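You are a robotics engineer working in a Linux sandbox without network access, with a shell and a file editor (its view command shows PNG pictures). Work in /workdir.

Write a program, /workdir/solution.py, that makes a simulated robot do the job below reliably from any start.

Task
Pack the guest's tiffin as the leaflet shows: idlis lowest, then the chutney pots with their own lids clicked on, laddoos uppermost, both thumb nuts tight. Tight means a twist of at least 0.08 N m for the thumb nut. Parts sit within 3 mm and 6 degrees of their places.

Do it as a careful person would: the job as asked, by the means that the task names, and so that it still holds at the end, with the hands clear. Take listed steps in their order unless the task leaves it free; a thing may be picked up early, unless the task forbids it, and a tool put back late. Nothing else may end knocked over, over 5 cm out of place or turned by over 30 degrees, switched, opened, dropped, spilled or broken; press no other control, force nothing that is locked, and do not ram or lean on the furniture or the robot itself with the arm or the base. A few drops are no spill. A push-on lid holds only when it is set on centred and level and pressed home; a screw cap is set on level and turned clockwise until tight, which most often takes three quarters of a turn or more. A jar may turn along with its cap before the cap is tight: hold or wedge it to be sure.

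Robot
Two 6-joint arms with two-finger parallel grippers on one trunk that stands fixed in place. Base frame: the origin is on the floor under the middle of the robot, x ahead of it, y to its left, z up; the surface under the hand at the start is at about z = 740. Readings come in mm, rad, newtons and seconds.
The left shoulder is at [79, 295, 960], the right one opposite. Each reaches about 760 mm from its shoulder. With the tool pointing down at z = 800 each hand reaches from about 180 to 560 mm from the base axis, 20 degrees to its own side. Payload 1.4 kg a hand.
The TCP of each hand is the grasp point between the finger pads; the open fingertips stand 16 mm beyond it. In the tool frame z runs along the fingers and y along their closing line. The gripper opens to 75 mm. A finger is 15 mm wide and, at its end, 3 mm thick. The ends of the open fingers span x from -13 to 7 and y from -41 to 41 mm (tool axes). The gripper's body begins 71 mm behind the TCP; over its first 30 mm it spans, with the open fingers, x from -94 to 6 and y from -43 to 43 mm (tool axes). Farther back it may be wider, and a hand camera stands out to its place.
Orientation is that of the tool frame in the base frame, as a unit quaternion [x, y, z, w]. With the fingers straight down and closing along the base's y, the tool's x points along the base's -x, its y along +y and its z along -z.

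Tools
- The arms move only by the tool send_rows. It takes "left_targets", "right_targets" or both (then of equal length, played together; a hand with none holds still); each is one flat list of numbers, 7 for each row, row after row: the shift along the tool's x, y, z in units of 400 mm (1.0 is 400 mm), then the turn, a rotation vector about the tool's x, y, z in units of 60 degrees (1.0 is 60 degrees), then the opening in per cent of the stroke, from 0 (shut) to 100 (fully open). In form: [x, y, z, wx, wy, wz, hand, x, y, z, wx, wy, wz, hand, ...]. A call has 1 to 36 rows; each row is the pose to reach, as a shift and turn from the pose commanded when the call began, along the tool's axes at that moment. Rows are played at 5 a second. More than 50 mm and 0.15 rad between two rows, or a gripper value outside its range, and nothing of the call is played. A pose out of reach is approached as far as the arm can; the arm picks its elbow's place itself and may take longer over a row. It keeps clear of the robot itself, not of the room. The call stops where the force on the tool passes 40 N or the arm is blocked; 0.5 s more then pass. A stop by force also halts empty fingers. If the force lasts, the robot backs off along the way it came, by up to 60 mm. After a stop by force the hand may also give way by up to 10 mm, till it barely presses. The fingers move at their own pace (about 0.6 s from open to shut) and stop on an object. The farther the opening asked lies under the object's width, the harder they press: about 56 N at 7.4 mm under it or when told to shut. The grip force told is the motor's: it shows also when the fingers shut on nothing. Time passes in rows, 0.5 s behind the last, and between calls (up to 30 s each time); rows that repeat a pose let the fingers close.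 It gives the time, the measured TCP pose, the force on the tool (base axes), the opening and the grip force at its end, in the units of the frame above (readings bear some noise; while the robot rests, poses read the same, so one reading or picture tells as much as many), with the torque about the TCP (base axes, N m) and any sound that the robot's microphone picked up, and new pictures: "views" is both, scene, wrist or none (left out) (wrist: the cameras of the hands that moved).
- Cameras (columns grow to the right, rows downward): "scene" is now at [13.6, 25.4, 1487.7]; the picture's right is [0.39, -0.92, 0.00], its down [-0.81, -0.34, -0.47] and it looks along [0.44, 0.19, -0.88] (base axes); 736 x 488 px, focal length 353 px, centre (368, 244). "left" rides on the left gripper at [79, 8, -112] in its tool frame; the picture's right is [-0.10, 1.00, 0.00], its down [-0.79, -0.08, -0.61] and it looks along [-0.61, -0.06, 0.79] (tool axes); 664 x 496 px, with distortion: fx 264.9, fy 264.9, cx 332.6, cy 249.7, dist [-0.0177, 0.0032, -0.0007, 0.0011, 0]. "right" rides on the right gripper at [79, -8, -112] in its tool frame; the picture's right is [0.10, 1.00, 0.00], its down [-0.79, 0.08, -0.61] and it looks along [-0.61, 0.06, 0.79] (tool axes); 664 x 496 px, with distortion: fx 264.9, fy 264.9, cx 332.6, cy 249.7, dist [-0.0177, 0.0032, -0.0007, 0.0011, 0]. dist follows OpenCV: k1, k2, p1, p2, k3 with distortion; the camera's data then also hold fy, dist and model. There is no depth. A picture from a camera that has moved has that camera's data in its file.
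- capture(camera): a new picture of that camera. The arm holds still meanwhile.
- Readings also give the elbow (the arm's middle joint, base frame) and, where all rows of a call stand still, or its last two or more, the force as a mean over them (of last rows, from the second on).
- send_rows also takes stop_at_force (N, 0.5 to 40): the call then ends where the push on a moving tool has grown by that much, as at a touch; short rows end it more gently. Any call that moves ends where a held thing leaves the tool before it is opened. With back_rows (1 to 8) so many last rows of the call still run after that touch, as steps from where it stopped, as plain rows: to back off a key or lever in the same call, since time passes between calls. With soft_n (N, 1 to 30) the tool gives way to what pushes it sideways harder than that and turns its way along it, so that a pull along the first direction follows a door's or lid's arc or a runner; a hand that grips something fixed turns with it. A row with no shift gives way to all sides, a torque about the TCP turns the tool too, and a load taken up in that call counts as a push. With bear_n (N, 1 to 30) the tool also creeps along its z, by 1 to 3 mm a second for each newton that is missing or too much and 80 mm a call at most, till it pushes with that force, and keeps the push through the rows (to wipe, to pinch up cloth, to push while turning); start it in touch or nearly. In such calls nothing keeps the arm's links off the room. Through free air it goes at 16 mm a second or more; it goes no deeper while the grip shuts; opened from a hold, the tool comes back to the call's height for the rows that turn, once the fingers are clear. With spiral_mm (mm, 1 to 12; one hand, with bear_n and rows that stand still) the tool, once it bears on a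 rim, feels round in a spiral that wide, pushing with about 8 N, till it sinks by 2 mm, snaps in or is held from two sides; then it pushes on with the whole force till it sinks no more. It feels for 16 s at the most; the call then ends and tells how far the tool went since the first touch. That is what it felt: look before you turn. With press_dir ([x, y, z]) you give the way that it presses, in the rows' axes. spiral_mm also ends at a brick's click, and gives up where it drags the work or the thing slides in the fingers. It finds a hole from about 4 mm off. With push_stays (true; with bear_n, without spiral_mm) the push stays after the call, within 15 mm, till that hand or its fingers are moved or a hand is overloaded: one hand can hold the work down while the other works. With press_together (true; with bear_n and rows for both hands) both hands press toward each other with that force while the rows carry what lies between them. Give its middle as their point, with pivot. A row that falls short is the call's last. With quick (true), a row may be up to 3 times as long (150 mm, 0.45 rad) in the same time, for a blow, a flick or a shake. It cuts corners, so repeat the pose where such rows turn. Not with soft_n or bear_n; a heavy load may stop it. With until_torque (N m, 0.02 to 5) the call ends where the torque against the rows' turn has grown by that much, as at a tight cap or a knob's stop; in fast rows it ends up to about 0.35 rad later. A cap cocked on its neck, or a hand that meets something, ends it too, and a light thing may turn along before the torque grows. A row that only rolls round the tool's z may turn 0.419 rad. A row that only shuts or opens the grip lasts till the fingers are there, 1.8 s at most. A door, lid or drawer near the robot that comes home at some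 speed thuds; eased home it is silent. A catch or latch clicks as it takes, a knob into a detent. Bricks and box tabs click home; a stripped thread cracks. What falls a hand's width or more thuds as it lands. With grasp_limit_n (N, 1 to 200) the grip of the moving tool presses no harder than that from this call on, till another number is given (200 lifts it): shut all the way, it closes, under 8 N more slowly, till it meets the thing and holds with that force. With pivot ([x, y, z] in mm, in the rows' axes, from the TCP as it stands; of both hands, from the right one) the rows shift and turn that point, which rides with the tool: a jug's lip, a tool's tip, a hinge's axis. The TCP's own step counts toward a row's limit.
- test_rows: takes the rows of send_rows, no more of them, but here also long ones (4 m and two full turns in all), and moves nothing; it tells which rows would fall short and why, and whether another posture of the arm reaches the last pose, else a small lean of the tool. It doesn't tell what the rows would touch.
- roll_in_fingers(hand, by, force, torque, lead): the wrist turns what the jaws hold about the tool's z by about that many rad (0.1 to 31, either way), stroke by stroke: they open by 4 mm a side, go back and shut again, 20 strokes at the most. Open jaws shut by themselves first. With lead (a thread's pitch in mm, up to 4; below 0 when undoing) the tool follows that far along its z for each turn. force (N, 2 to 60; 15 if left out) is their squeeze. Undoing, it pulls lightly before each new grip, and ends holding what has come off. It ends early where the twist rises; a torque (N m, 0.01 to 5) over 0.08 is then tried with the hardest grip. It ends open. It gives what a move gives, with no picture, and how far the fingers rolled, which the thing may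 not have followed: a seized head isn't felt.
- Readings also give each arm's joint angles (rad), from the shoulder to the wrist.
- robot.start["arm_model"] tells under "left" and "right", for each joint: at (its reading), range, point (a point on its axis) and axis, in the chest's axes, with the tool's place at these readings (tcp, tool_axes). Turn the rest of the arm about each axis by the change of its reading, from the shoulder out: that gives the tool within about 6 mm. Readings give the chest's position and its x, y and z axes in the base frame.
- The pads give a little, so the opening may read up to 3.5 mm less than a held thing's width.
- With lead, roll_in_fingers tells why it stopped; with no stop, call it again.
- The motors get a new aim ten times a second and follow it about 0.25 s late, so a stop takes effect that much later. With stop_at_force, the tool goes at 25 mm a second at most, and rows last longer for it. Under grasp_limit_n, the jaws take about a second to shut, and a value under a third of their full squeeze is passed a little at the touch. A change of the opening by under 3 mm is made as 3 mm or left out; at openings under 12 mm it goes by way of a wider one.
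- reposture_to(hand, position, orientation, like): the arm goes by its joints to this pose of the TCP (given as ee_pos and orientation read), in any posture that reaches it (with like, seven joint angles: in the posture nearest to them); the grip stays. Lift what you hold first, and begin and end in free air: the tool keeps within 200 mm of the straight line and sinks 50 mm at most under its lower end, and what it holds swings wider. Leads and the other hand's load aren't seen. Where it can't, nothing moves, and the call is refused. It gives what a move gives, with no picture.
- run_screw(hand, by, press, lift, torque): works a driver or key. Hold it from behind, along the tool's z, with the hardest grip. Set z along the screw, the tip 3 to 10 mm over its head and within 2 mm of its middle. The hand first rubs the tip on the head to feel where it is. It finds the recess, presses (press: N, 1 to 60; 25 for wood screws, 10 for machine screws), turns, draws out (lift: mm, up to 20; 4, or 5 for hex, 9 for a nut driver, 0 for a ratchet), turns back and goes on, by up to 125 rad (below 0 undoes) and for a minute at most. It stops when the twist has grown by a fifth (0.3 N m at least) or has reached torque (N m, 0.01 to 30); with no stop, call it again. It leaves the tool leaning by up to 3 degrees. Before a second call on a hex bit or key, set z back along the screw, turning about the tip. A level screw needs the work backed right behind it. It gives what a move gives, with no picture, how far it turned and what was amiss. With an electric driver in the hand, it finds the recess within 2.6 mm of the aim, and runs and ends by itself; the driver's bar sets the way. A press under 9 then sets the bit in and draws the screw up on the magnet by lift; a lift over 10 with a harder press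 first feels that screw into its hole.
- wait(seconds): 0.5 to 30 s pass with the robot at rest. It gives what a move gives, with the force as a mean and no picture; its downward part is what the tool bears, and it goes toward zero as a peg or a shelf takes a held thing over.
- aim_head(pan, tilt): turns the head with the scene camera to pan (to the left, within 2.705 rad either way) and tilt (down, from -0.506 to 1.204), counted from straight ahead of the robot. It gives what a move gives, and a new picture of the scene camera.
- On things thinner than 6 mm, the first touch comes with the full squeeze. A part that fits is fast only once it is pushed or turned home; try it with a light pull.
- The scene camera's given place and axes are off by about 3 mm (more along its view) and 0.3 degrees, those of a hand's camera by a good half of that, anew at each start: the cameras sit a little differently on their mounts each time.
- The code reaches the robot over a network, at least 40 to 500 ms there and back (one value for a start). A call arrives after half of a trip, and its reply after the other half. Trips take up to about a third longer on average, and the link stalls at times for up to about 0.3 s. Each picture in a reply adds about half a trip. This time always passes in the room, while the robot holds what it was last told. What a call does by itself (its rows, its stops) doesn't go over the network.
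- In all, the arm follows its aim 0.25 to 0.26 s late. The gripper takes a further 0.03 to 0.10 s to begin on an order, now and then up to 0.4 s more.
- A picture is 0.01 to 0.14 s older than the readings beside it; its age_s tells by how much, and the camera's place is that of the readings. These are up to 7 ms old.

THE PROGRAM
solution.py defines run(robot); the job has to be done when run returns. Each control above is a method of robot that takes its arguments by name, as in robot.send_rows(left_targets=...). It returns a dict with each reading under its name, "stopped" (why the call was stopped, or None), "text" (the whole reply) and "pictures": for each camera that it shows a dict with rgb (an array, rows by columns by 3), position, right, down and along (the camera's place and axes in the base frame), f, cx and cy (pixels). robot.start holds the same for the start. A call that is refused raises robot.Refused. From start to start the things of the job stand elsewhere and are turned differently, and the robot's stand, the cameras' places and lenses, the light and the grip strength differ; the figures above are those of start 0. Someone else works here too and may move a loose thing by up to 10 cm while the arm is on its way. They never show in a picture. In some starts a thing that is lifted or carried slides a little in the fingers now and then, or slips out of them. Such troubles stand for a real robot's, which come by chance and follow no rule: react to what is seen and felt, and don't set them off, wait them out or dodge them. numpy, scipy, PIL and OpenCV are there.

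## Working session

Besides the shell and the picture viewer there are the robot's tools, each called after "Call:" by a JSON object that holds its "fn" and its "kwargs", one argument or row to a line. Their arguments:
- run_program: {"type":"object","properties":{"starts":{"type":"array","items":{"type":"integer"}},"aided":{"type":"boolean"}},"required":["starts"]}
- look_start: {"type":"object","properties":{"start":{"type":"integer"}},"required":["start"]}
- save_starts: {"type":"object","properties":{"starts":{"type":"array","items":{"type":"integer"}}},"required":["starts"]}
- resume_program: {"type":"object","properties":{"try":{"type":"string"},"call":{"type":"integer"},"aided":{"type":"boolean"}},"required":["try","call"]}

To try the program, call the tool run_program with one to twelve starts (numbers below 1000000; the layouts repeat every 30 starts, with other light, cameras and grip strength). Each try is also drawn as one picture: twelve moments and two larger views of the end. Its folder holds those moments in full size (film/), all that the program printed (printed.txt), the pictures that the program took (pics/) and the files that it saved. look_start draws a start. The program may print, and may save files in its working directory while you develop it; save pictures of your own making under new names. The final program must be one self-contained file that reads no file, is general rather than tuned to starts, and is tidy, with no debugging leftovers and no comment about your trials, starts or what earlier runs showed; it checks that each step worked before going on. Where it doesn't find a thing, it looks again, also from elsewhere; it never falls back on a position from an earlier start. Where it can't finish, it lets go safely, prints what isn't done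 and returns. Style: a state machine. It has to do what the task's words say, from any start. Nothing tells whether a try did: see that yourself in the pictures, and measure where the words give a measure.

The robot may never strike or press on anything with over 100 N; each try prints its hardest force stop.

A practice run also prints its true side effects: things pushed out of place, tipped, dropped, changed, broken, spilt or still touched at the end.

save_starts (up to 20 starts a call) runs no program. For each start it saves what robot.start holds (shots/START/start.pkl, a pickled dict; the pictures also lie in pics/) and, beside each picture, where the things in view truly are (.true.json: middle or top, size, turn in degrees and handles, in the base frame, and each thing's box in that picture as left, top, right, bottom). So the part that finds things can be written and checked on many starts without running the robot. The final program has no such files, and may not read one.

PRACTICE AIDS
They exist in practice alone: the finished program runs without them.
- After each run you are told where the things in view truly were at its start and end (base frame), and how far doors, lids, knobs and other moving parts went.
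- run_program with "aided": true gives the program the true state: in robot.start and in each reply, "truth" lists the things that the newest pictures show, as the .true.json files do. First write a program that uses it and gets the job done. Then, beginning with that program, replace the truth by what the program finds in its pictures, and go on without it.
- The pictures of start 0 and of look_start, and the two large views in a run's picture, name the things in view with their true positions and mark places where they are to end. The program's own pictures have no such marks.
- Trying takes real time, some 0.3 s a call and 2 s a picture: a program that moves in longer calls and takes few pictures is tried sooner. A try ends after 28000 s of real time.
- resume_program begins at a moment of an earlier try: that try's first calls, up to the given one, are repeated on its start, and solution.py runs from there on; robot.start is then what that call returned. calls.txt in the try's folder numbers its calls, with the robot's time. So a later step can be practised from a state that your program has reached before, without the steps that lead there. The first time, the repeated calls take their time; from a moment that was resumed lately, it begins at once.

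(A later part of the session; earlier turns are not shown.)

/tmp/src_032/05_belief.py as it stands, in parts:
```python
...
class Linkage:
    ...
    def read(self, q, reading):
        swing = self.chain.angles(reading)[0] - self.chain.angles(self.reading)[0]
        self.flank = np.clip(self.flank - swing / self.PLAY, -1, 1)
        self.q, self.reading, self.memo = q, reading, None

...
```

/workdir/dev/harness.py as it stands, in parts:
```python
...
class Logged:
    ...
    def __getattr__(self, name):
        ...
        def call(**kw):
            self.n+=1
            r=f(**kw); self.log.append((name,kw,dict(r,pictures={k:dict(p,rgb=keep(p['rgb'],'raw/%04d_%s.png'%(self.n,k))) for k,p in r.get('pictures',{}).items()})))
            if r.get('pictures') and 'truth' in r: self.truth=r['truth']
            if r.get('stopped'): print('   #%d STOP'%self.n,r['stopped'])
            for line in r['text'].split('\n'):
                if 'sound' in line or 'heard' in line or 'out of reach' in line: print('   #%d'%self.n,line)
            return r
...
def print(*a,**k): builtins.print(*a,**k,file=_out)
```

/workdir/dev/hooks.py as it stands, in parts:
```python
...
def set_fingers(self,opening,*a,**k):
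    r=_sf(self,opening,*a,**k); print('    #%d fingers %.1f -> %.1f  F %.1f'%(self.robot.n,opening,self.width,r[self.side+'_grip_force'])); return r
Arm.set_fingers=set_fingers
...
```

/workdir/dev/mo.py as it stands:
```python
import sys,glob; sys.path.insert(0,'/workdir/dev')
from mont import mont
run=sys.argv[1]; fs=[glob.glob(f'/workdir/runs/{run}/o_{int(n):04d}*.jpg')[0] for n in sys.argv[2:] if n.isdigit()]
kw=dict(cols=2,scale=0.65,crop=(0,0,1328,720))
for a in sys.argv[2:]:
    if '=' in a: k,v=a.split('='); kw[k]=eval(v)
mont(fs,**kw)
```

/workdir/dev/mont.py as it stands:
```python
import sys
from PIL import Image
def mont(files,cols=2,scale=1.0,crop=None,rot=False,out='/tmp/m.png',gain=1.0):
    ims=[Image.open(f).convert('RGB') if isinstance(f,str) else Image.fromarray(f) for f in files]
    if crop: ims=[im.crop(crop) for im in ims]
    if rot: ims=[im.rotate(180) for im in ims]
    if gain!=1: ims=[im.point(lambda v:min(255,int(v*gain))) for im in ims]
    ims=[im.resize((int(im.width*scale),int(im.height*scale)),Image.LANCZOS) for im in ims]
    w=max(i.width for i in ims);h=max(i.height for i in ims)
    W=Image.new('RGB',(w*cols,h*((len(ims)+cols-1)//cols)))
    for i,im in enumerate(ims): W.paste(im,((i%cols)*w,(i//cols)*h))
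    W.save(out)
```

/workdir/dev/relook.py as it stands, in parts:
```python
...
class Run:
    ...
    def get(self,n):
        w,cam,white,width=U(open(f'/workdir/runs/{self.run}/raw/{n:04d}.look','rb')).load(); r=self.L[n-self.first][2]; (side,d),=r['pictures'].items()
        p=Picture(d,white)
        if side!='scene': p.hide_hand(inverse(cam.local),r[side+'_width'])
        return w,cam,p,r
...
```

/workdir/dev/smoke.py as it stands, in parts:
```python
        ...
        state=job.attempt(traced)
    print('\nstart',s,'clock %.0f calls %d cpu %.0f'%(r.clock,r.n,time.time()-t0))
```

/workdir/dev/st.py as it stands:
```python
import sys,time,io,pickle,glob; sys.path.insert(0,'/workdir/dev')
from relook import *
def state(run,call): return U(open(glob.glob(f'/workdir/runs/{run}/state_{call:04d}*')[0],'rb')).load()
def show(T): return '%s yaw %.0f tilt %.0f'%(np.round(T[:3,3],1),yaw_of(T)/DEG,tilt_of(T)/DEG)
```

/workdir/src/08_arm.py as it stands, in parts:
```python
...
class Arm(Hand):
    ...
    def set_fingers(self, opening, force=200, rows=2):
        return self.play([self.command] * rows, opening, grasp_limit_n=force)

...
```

```bash
cd /workdir/runs; for s in 174 155 170 171 172 173; do echo "=== $s"; grep -n "Setback\|END\|Error\|Not done\|probe\|heard: [^s]" 032_start$s/out.txt | cut -c1-130 | awk '{printf "%s; ",$0} END {print ""}'; done; cat > ../dev/fin.py <<'E'
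# last estimate of each food/pot per tin, and the truth's offset
import sys,re
for run in sys.argv[1:]:
    L=open(f'/workdir/runs/{run}/out.txt').read().split('\n'); out={}; grp=[]
    for l in L:
        m=re.match(r'   (RESULT|mate) (idli|laddoo|green pot|red pot) .*off \[(.*)\]',l)
        if m:
            v=[float(x) for x in m[3].split()]; grp.append('%.1f'%((v[0]**2+v[1]**2)**.5))
            if m[1]=='RESULT': out[m[2][-3:]]=grp; grp=[]
    print(run,out)
E
python3 ../dev/fin.py 032_start{174,155,170,171,172,173}
```

```text
=== 174
357:Setback: the tiffin is not to be seen; 828:END clock 2338.7 cpu 196 real 3611; 
=== 155
568:Setback: the thumb nut has slipped out; 822:END clock 2271.7 cpu 170 real 3666; 
=== 170
552:   #731 heard: thud; 553:Setback: the left hand was stopped: stopped in row 11 (left hand): the held thing left the tool; the commanded pose is now the; 572:Setback: the fingers missed the thumb nut; 589:Setback: the fingers missed the thumb nut; 616:   #810 heard: thud; 623:Setback: the thumb nut is not where it was put; 820:Setback: the nut does not take on its thread; 851:Setback: the thumb nut does not sit right; 879:Setback: the thumb nut does not sit right; 904:Setback: the thumb nut does not sit right; 907:Not done: putting in the thumb nut; 908:Not done: tightening a thumb nut; 909:Not done: tightening a thumb nut; 910:END clock 2381.1 cpu 212 real 3851; 
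=== 171
602:    probe (1.6, 0, 0); 866:END clock 2395.3 cpu 190 real 3826; 
=== 172
221:Setback: the green pot is not to be seen; 256:Setback: the green pot does not sit right; 347:Setback: the green pot does not sit right; 666:    probe (1.6, 0, 0); 885:Setback: the tiffin has moved; 908:END clock 2560.9 cpu 182 real 4068; 
=== 173
272:Setback: the green pot does not sit right; 370:Setback: the red pot does not sit right; 855:END clock 2600.8 cpu 187 real 3895; 
032_start174 {'dli': ['1.5', '0.9', '2.2'], 'pot': ['2.2', '1.9'], 'doo': ['0.6', '1.5', '0.7', '0.5']}
032_start155 {'dli': ['0.9', '1.4', '1.2'], 'pot': ['1.5', '1.1'], 'doo': ['0.8', '0.5', '0.8', '0.6']}
032_start170 {'dli': ['1.5', '2.0', '0.9'], 'pot': ['0.3', '0.9'], 'doo': ['0.5', '0.5', '0.5', '0.8']}
032_start171 {'dli': ['0.1', '1.5', '0.6'], 'pot': ['1.4', '1.9'], 'doo': ['0.7', '0.6', '0.8', '0.2']}
032_start172 {'dli': ['1.1', '1.0', '1.1'], 'pot': ['1.0', '1.5'], 'doo': ['0.2', '0.8', '0.9', '0.2']}
032_start173 {'dli': ['1.3', '0.3', '0.3'], 'pot': ['1.1', '1.1'], 'doo': ['0.9', '0.5', '1.0', '0.7']}
```

```bash
cd /workdir/runs && sed -n 535,640p 032_start170/out.txt | cut -c1-200
```

```text
#715 == check step 16 handle
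  #716 look 5 handle UNSEEN [340.6 -29.5 890.1] yaw 75.4 tilt 0.2 | truth [339. -32. 912.] yaw -104 tilt 0 z [889.0, 934.0]
  #719 look 4 handle 0.62/0.92 [340.3 -28.7 890.2] yaw 76.0 tilt 1.4 | truth [339. -32. 912.] yaw -104 tilt 0 z [889.0, 934.0]
   RESULT handle [  1.1   0.4 150.6] yaw 0.6 tilt 1.3 off [1.1 0.4 0.2]
   RESULT handle [  1.1   0.4 150.6] yaw 0.6 tilt 1.3 off [1.1 0.4 0.2]
#719 == choose step 17 thumb nut
   plan left thumb nut [377.6 196.8 740.6] yaw -0.6 tilt 0.1 pitch 0 to [356.6  32.1 901. ] yaw 75.4 tilt 0.1 1.0s
#719 == fetch step 17 thumb nut
    #721 fingers 37.0 -> 36.7  F 0.1
  #723 look 2 thumb nut 0.94/1.00 [377.6 196.8 740.6] yaw -0.7 tilt 0.1 | truth [377. 194. 746.] yaw -95 tilt 0 z [740.0, 752.0]
  #725 look 2 thumb nut 0.96/1.00 [377.6 196.8 740.6] yaw -0.7 tilt 0.1 | truth [377. 194. 746.] yaw -95 tilt 0 z [740.0, 752.0]
    settle 0.7 -> 0.7 (0)
    settle 0.5 -> 0.5 (0)
    #727 fingers 0.0 -> 22.7  F 14.5
  #730 look 2 thumb nut 1.00/0.48 [375.2 197.5 752.8] yaw -0.8 tilt 0.3 | truth [375. 194. 758.] yaw -95 tilt 0 z [752.0, 764.0] inhand [-0.  -0.1  0.  -0.2  0.1  0.3]
#730 == put_in step 17 thumb nut
   #731 STOP stopped in row 11 (left hand): the held thing left the tool; the commanded pose is now the measured one
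   #731 heard: thud
Setback: the left hand was stopped: stopped in row 11 (left hand): the held thing left the tool; the commanded pose is now the measured one
#731 == recover step 17 thumb nut
    #732 fingers 0.0 -> 0.0  F 10.6
  #734 look 2 thumb nut UNSEEN [376.6  83.5 899.4] yaw 16.4 tilt 0.4
  #736 look 4 thumb nut UNSEEN [354.5 -11.6 829.4] yaw 75.5 tilt 0.0
#736 == search step 17 thumb nut
  #741 look 2 thumb nut UNSEEN [354.8 -12.  829.4] yaw 75.5 tilt 0.0
  #743 look 0 thumb nut UNSEEN [354.8 -12.  829.4] yaw 75.5 tilt 0.0
  #745 look 0 thumb nut UNSEEN [354.8 -12.  829.4] yaw 75.5 tilt 0.0
  #747 look 2 thumb nut 0.98/1.00 [377.3 132.1 740. ] yaw 0.0 tilt 0.0 | truth [376. 134. 752.] yaw -11 tilt 90 z [736.0, 768.0]
#747 == choose step 17 thumb nut
   plan left thumb nut [377.3 132.1 740. ] yaw 0.0 tilt 0.0 pitch 0 to [356.4  31.6 900.9] yaw 75.6 tilt 0.1 1.1s
#747 == fetch step 17 thumb nut
    #748 fingers 37.0 -> 37.1  F 0.0
  #750 look 1 thumb nut UNSEEN [377.2 132.1 740. ] yaw 0.0 tilt 0.0 | truth [376. 134. 752.] yaw -11 tilt 90 z [736.0, 768.0]
  #752 look 1 thumb nut UNSEEN [377.3 132.1 740. ] yaw 0.0 tilt 0.0 | truth [376. 134. 752.] yaw -11 tilt 90 z [736.0, 768.0]
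    settle 2.3 -> 1.0 (1)
    settle 1.1 -> 1.1 (0)
    #755 fingers 0.0 -> 11.9  F 19.2
Setback: the fingers missed the thumb nut
#755 == recover step 17 thumb nut
    #756 fingers 16.9 -> 16.9  F 0.0
  #758 look 2 thumb nut UNSEEN [377.3 132.1 740. ] yaw 0.0 tilt 0.0 | truth [378. 127. 752.] yaw -50 tilt 90 z [737.0, 767.0] doubted ['thumb nut']
  #760 look 4 thumb nut UNSEEN [377.3 132.1 740. ] yaw 0.0 tilt 0.0 | truth [378. 127. 752.] yaw -50 tilt 90 z [737.0, 767.0] doubted ['thumb nut']
  #762 look 2 thumb nut UNSEEN [377.3 132.1 740. ] yaw 0.0 tilt 0.0 | truth [378. 127. 752.] yaw -50 tilt 90 z [737.0, 767.0] doubted ['thumb nut']
  #764 look 1 thumb nut UNSEEN [377.3 132.1 740. ] yaw 0.0 tilt 0.0 | truth [378. 127. 752.] yaw -50 tilt 90 z [737.0, 767.0] doubted ['thumb nut']
#764 == search step 17 thumb nut
#766 == choose step 17 thumb nut
   plan left thumb nut [382.7 130.3 740. ] yaw 0.0 tilt 0.0 pitch 0 to [356.3  31.6 900.9] yaw 75.5 tilt 0.1 1.1s
#766 == fetch step 17 thumb nut
    #767 fingers 37.0 -> 36.7  F 0.0
  #769 look 3 thumb nut UNSEEN [382.7 130.3 740. ] yaw 0.0 tilt 0.0 | truth [378. 127. 752.] yaw -50 tilt 90 z [737.0, 767.0]
  #771 look 1 thumb nut UNSEEN [382.7 130.3 740. ] yaw 0.0 tilt 0.0 | truth [378. 127. 752.] yaw -50 tilt 90 z [737.0, 767.0]
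    settle 1.0 -> 1.0 (0)
    settle 1.5 -> 1.3 (1)
    #774 fingers 0.0 -> 11.9  F 20.1
Setback: the fingers missed the thumb nut
#774 == recover step 17 thumb nut
    #775 fingers 16.9 -> 16.9  F 0.1
  #777 look 2 thumb nut UNSEEN [382.7 130.3 740. ] yaw 0.0 tilt 0.0 | truth [376. 130. 752.] yaw -21 tilt 90 z [737.0, 766.0]
  #779 look 2 thumb nut UNSEEN [382.7 130.3 740. ] yaw 0.0 tilt 0.0 | truth [376. 130. 752.] yaw -21 tilt 90 z [737.0, 766.0] doubted ['thumb nut']
  #781 look 1 thumb nut UNSEEN [382.7 130.3 740. ] yaw 0.0 tilt 0.0 | truth [376. 130. 752.] yaw -21 tilt 90 z [737.0, 766.0] doubted ['thumb nut']
  #784 look 5 thumb nut UNSEEN [382.7 130.3 740. ] yaw 0.0 tilt 0.0 | truth [376. 130. 752.] yaw -21 tilt 90 z [737.0, 766.0] doubted ['thumb nut']
#784 == search step 17 thumb nut
#786 == choose step 17 thumb nut
   plan left thumb nut [381.2 131.6 740. ] yaw -0.0 tilt 0.0 pitch 0 to [356.4  31.5 900.9] yaw 75.5 tilt 0.1 1.5s
#786 == fetch step 17 thumb nut
    #787 fingers 37.0 -> 36.7  F 0.1
  #789 look 1 thumb nut UNSEEN [381.2 131.6 740. ] yaw -0.0 tilt 0.0 | truth [376. 130. 752.] yaw -21 tilt 90 z [737.0, 766.0]
  #791 look 1 thumb nut UNSEEN [381.2 131.6 740. ] yaw -0.0 tilt 0.0 | truth [376. 130. 752.] yaw -21 tilt 90 z [737.0, 766.0]
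    settle 0.6 -> 0.6 (0)
    settle 0.7 -> 0.7 (0)
    #793 fingers 0.0 -> 23.0  F 14.8
  #796 look 2 thumb nut 0.86/0.46 [379.6 134.2 752. ] yaw -0.1 tilt 0.7 | truth [377. 128. 763.] yaw -30 tilt 91 z [748.0, 778.0] inhand [ 0.1  0.4 -0.  -2.2 -0.5 -0.3]
#796 == put_in step 17 thumb nut
  #798 look 5 thumb nut 0.57/0.48 [357.5  33.  942. ] yaw 5.3 tilt 1.6 | truth [354.  27. 955.] yaw -24 tilt 86 z [940.0, 970.0] inhand [ 0.   1.2 -0.  -0.7 -0.1  3.3]
  #800 look 5 thumb nut 0.61/0.48 [356.3  32.8 907.2] yaw 5.5 tilt 1.3 | truth [352.  25. 922.] yaw -23 tilt 85 z [907.0, 937.0] inhand [ 0.1  1.  -0.  -0.9 -0.1  1.5]
    settle 1.5 -> 0.4 (2)
  #803 look 5 thumb nut 0.74/0.48 [356.6  31.8 907.5] yaw 5.5 tilt 1.5 | truth [352.  23. 923.] yaw -23 tilt 84 z [908.0, 938.0] inhand [ 0.1  1.2 -0.  -0.6 -0.1  1. ]
    settle 0.8 -> 0.4 (1)
  #805 look 5 thumb nut 0.70/0.48 [356.8  32.1 909. ] yaw 5.2 tilt 1.5 | truth [352.  23. 925.] yaw -23 tilt 83 z [910.0, 941.0] inhand [ 0.1  1.3 -0.  -0.4 -0.1  0.7]
  #807 look 4 thumb nut 0.83/0.48 [355.9  32.3 899.5] yaw 5.5 tilt 1.7 | truth [351.  23. 916.] yaw -22 tilt 81 z [901.0, 932.0] inhand [ 0.1  1.3 -0.  -0.3 -0.1  0.5]
    settle 0.9 -> 0.8 (1)
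   #810 heard: thud
    #810 fingers 32.0 -> 32.0  F 0.0
#811 == check step 17 thumb nut
  #812 look 4 thumb nut UNSEEN [356.   31.1 899.4] yaw 75.5 tilt 0.0
  #815 look 4 thumb nut UNSEEN [356.   31.1 899.4] yaw 75.5 tilt 0.0
  #818 look 3 thumb nut UNSEEN [356.1  31.1 899.4] yaw 75.5 tilt 0.1
  #820 look 3 thumb nut UNSEEN [356.1  31.1 899.4] yaw 75.5 tilt 0.1
Setback: the thumb nut is not where it was put
#820 == recover step 17 thumb nut
    #821 fingers 32.0 -> 32.0  F 0.0
  #823 look 3 thumb nut UNSEEN [354.9 -12.1 829.8] yaw 75.5 tilt 0.1
  #825 look 4 thumb nut 0.92/1.00 [247.  118.8 740. ] yaw -0.0 tilt 0.0 | truth [247. 116. 746.] yaw 148 tilt 180 z [740.0, 752.0]
#825 == choose step 17 thumb nut
   plan left thumb nut [247.  118.8 740. ] yaw -0.0 tilt 0.0 pitch 0 to [356.4  31.7 900.9] yaw 75.5 tilt 0.1 0.3s
#825 == fetch step 17 thumb nut
    #826 fingers 37.0 -> 36.7  F 0.1
  #829 look 5 thumb nut 0.77/1.00 [247.3 118.3 740. ] yaw -0.0 tilt 0.0 | truth [247. 116. 746.] yaw 148 tilt 180 z [740.0, 752.0]
  #831 look 4 thumb nut 0.92/1.00 [247.4 118.3 740. ] yaw 0.0 tilt 0.0 | truth [247. 116. 746.] yaw 148 tilt 180 z [740.0, 752.0]
    settle 1.3 -> 1.3 (0)
    settle 1.4 -> 1.4 (0)
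    #833 fingers 0.0 -> 23.0  F 14.7
  #836 look 4 thumb nut 0.96/0.48 [244.1 120.2 753.9] yaw 0.1 tilt 0.5 | truth [244. 118. 760.] yaw 148 tilt 179 z [754.0, 766.0] inhand [ 0.  -0.1 -0.   0.4  0.1 -0.1]
#836 == put_in step 17 thumb nut
  #838 look 5 thumb nut 1.00/0.48 [355.9  32.3 947. ] yaw 5.4 tilt 0.2 | truth [355.  30. 953.] yaw 154 tilt 180 z [947.0, 959.0] inhand [-0.  -0.1 -0.  -0.1 -0.  -0. ]
  #840 look 5 thumb nut 1.00/0.48 [355.4  31.7 910.7] yaw 5.5 tilt 0.3 | truth [354.  29. 917.] yaw 154 tilt 180 z [911.0, 923.0] inhand [-0.   0.1 -0.  -0.2 -0.   0.2]
```

```bash
cd /workdir/runs && sed -n 553,590p 032_start155/out.txt | cut -c1-200; grep -c "" 032_start155/calls.txt; grep -n "slipped out\|left the tool\|thud" 0{26,29,30,31,32}_*/out.txt | cut -c1-150
```

```text
  #709 look 4 thumb nut 1.00/1.00 [353.1 -41.1 899.9] yaw -105.2 tilt 0.9
   RESULT thumb nut [ 64.2   0.5 160.5] yaw 0.0 tilt 0.9 off [ 0.1  0.5 -0.8]
   RESULT thumb nut [ 64.2   0.5 160.5] yaw 0.0 tilt 0.9 off [ 0.1  0.5 -0.8]
#709 == choose step 18 thumb nut
   plan right thumb nut [ 220.9 -104.6  740.6] yaw 0.8 tilt 0.1 pitch 30 to [386.3  82.8 900.8] yaw -105.2 tilt 0.1 0.4s
#709 == fetch step 18 thumb nut
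    #710 fingers 37.0 -> 36.8  F 0.0
  #713 look 4 thumb nut 1.00/1.00 [ 220.9 -104.6  740.6] yaw 0.5 tilt 0.1 | truth [ 220. -104.  746.] yaw -109 tilt 0 z [740.0, 752.0]
  #715 look 3 thumb nut 1.00/1.00 [ 220.9 -104.6  740.6] yaw 0.5 tilt 0.1 | truth [ 220. -104.  746.] yaw -109 tilt 0 z [740.0, 752.0]
    settle 1.8 -> 1.8 (0)
    settle 1.5 -> 1.0 (1)
    #718 fingers 0.0 -> 23.0  F 14.1
   #720 STOP stopped in row 5 (right hand): the held thing left the tool; the commanded pose is now the measured one
  #721 look 3 thumb nut 0.90/0.65 [ 220.6 -104.8  752.8] yaw 0.7 tilt 0.1 | truth [ 221. -104.  746.] yaw -115 tilt 0 z [740.0, 752.0] inhand [ 0.1  0.1 -0.  -1.4 -0.4  1.8]
#721 == put_in step 18 thumb nut
Setback: the thumb nut has slipped out
#723 == recover step 18 thumb nut
    #724 fingers 0.0 -> 0.0  F 0.1
  #726 look 4 thumb nut 1.00/1.00 [ 221.3 -105.1  740. ] yaw -0.0 tilt 0.0 | truth [ 221. -104.  746.] yaw -115 tilt 0 z [740.0, 752.0]
  #729 look 1 thumb nut 1.00/1.00 [ 221.4 -104.4  740. ] yaw 0.0 tilt 0.0 | truth [ 221. -104.  746.] yaw -115 tilt 0 z [740.0, 752.0]
#729 == choose step 18 thumb nut
   plan right thumb nut [ 221.4 -104.4  740. ] yaw 0.0 tilt 0.0 pitch 30 to [386.4  82.5 900.9] yaw -105.0 tilt 0.1 0.5s
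#729 == fetch step 18 thumb nut
    #730 fingers 37.0 -> 37.0  F 0.1
  #732 look 4 thumb nut 1.00/1.00 [ 220.9 -104.6  740. ] yaw -0.1 tilt 0.0 | truth [ 221. -104.  746.] yaw -115 tilt 0 z [740.0, 752.0]
  #734 look 3 thumb nut 1.00/1.00 [ 220.9 -104.7  740. ] yaw -0.1 tilt 0.0 | truth [ 221. -104.  746.] yaw -115 tilt 0 z [740.0, 752.0]
    settle 1.7 -> 1.7 (0)
    settle 0.7 -> 0.7 (0)
    #736 fingers 0.0 -> 23.0  F 16.4
  #739 look 3 thumb nut 1.00/0.50 [ 220.4 -104.4  754.7] yaw -0.1 tilt 0.1 | truth [ 220. -104.  760.] yaw -116 tilt 0 z [754.0, 766.0] inhand [ 0.   0.  -0.   0.1  0.3 -0.2]
#739 == put_in step 18 thumb nut
  #742 look 4 thumb nut 1.00/0.50 [386.6  82.4 945.6] yaw -145.3 tilt 0.4 | truth [385.  84. 952.] yaw 99 tilt 0 z [946.0, 959.0] inhand [ 0.  -0.   0.  -0.  -0.2  0.6]
  #744 look 4 thumb nut 1.00/0.52 [386.   82.6 909. ] yaw -145.2 tilt 0.4 | truth [384.  84. 916.] yaw 99 tilt 0 z [910.0, 922.0] inhand [ 0.  -0.  -0.  -0.1 -0.   0.1]
  #746 look 4 thumb nut 1.00/0.52 [387.1  82.1 899.1] yaw -144.9 tilt 0.1 | truth [386.  84. 907.] yaw 99 tilt 0 z [901.0, 913.0] inhand [ 0.  -0.  -0.   0.1 -0.   0. ]
    settle 1.1 -> 1.1 (2)
    #750 fingers 32.0 -> 32.0  F 0.1
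#751 == check step 18 thumb nut
  #752 look 4 thumb nut 1.00/1.00 [387.   82.2 897.6] yaw -104.8 tilt 0.1 | truth [386.  84. 907.] yaw 99 tilt 0 z [901.0, 913.0]
1056
026_start37/out.txt:357:   #558 STOP stopped in row 5 (right hand): the held thing left the tool; the commanded pose is now the measured one
026_start37/out.txt:358:Setback: the right hand was stopped: stopped in row 5 (right hand): the held thing left the tool; the commanded pose is now th
026_start52/out.txt:534:   #816 STOP stopped in row 14 (right hand): the held thing left the tool; the commanded pose is now the measured one
026_start53/out.txt:307:   #441 STOP stopped in row 6 (right hand): the held thing left the tool; the commanded pose is now the measured one
026_start59/out.txt:159:   #227 STOP stopped in row 6 (right hand): the held thing left the tool; the commanded pose is now the measured one
026_start59/out.txt:160:Setback: the right hand was stopped: stopped in row 6 (right hand): the held thing left the tool; the commanded pose is now th
029_start76/out.txt:478:   #661 STOP stopped in row 17 (right hand): the held thing left the tool; the commanded pose is now the measured one
029_start76/out.txt:479:Setback: the right hand was stopped: stopped in row 17 (right hand): the held thing left the tool; the commanded pose is now t
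029_start84/out.txt:633:   #862 STOP stopped in row 4 (left hand): the held thing left the tool; the commanded pose is now the measured one
029_start84/out.txt:634:Setback: the left hand was stopped: stopped in row 4 (left hand): the held thing left the tool; the commanded pose is now the 
029_start87/out.txt:235:Setback: the idli has slipped out
030_start100/out.txt:644:   #841 STOP stopped in row 23 (right hand): the held thing left the tool; the commanded pose is now the measured one
030_start100/out.txt:645:   #841 heard: thud
030_start100/out.txt:646:Setback: the right hand was stopped: stopped in row 23 (right hand): the held thing left the tool; the commanded pose is now 
032_start155/out.txt:565:   #720 STOP stopped in row 5 (right hand): the held thing left the tool; the commanded pose is now the measured one
032_start155/out.txt:568:Setback: the thumb nut has slipped out
032_start170/out.txt:551:   #731 STOP stopped in row 11 (left hand): the held thing left the tool; the commanded pose is now the measured one
032_start170/out.txt:552:   #731 heard: thud
032_start170/out.txt:553:Setback: the left hand was stopped: stopped in row 11 (left hand): the held thing left the tool; the commanded pose is now th
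032_start170/out.txt:616:   #810 heard: thud
```

```bash
cd /workdir/dev && export OMP_NUM_THREADS=1 && python3 - <<'E'
from st import *
import re
for run,n in (('026_start37',558),('026_start52',816),('026_start53',441),('026_start59',227),('029_start76',661),('029_start84',862),('030_start100',841),('032_start155',720),('032_start170',731)):
    L=log(run); txt=open(f'/workdir/runs/{run}/out.txt').read(); i=txt.index('#%d STOP'%n); before=txt[:i]
    plan=re.findall(r'plan (\w+) (.*?) \[.*pitch (\d+)',before)[-1]; nf=len(re.findall('== fetch',before)); side=plan[0]
    k=max(j for j in range(n) if L[j][1].get('grasp_limit_n') is not None)
    print(run,n,plan,'fetch no',nf,'clock %.0f'%L[n][2]['clock'],'since grip %.1f'%(L[n][2]['clock']-L[k][2]['clock']),'z %.0f'%L[n][2][side+'_ee_pos'][2],'widths',[L[j][2][side+'_width'] for j in range(k,n+2)][-7:],'F',[L[j][2][side+'_grip_force'] for j in range(k,n+2)][-7:])
E
python3 mo.py 032_start170 730 747 750 758 760 769 796 800 825 "crop=(330,100,1000,650)" scale=0.68 cols=3
```

```text
026_start37 558 ('right', 'thumb nut', '0') fetch no 13 clock 1027 since grip 5.8 z 828 widths [22.9, 22.9, 22.9, 22.9, 0.0, 0.0] F [15.1, 15.3, 14.6, 14.5, 0.4, 13.9]
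026_start52 816 ('right', 'thumb nut', '0') fetch no 11 clock 1872 since grip 6.0 z 910 widths [23.0, 0.0, 32.1] F [14.7, 0.0, 0.1]
026_start53 441 ('right', 'laddoo', '32') fetch no 14 clock 1058 since grip 22.2 z 876 widths [31.6, 31.6, 31.6, 31.6, 31.6, 16.4, 21.7] F [2.3, 2.0, 2.2, 2.1, 1.8, 0.1, 0.0]
026_start59 227 ('right', 'red pot', '24') fetch no 8 clock 463 since grip 5.9 z 828 widths [34.7, 34.7, 34.7, 34.7, 19.6, 24.7] F [15.8, 16.0, 16.2, 15.5, 0.0, 0.1]
029_start76 661 ('right', 'lid', '0') fetch no 21 clock 1347 since grip 8.3 z 828 widths [20.8, 20.8, 20.8, 20.8, 0.0, 0.0] F [53.1, 52.8, 53.0, 52.8, 39.4, 39.5]
029_start84 862 ('left', 'laddoo', '32') fetch no 26 clock 1777 since grip 6.1 z 834 widths [32.2, 32.2, 32.2, 32.2, 16.1, 21.1] F [1.3, 1.2, 1.6, 1.1, 0.1, 0.1]
030_start100 841 ('right', 'thumb nut', '8') fetch no 27 clock 1870 since grip 10.6 z 992 widths [23.0, 23.0, 23.0, 23.0, 5.8, 11.2] F [15.0, 15.6, 15.3, 15.1, 0.0, 0.1]
032_start155 720 ('right', 'thumb nut', '30') fetch no 23 clock 1447 since grip 2.9 z 778 widths [23.0, 23.0, 14.5, 0.0] F [14.1, 14.6, 0.1, 0.0]
032_start170 731 ('left', 'thumb nut', '0') fetch no 20 clock 1423 since grip 6.7 z 917 widths [22.7, 22.7, 22.7, 22.7, 0.0, 0.0] F [14.5, 14.9, 14.6, 14.8, 0.0, 10.6]
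```

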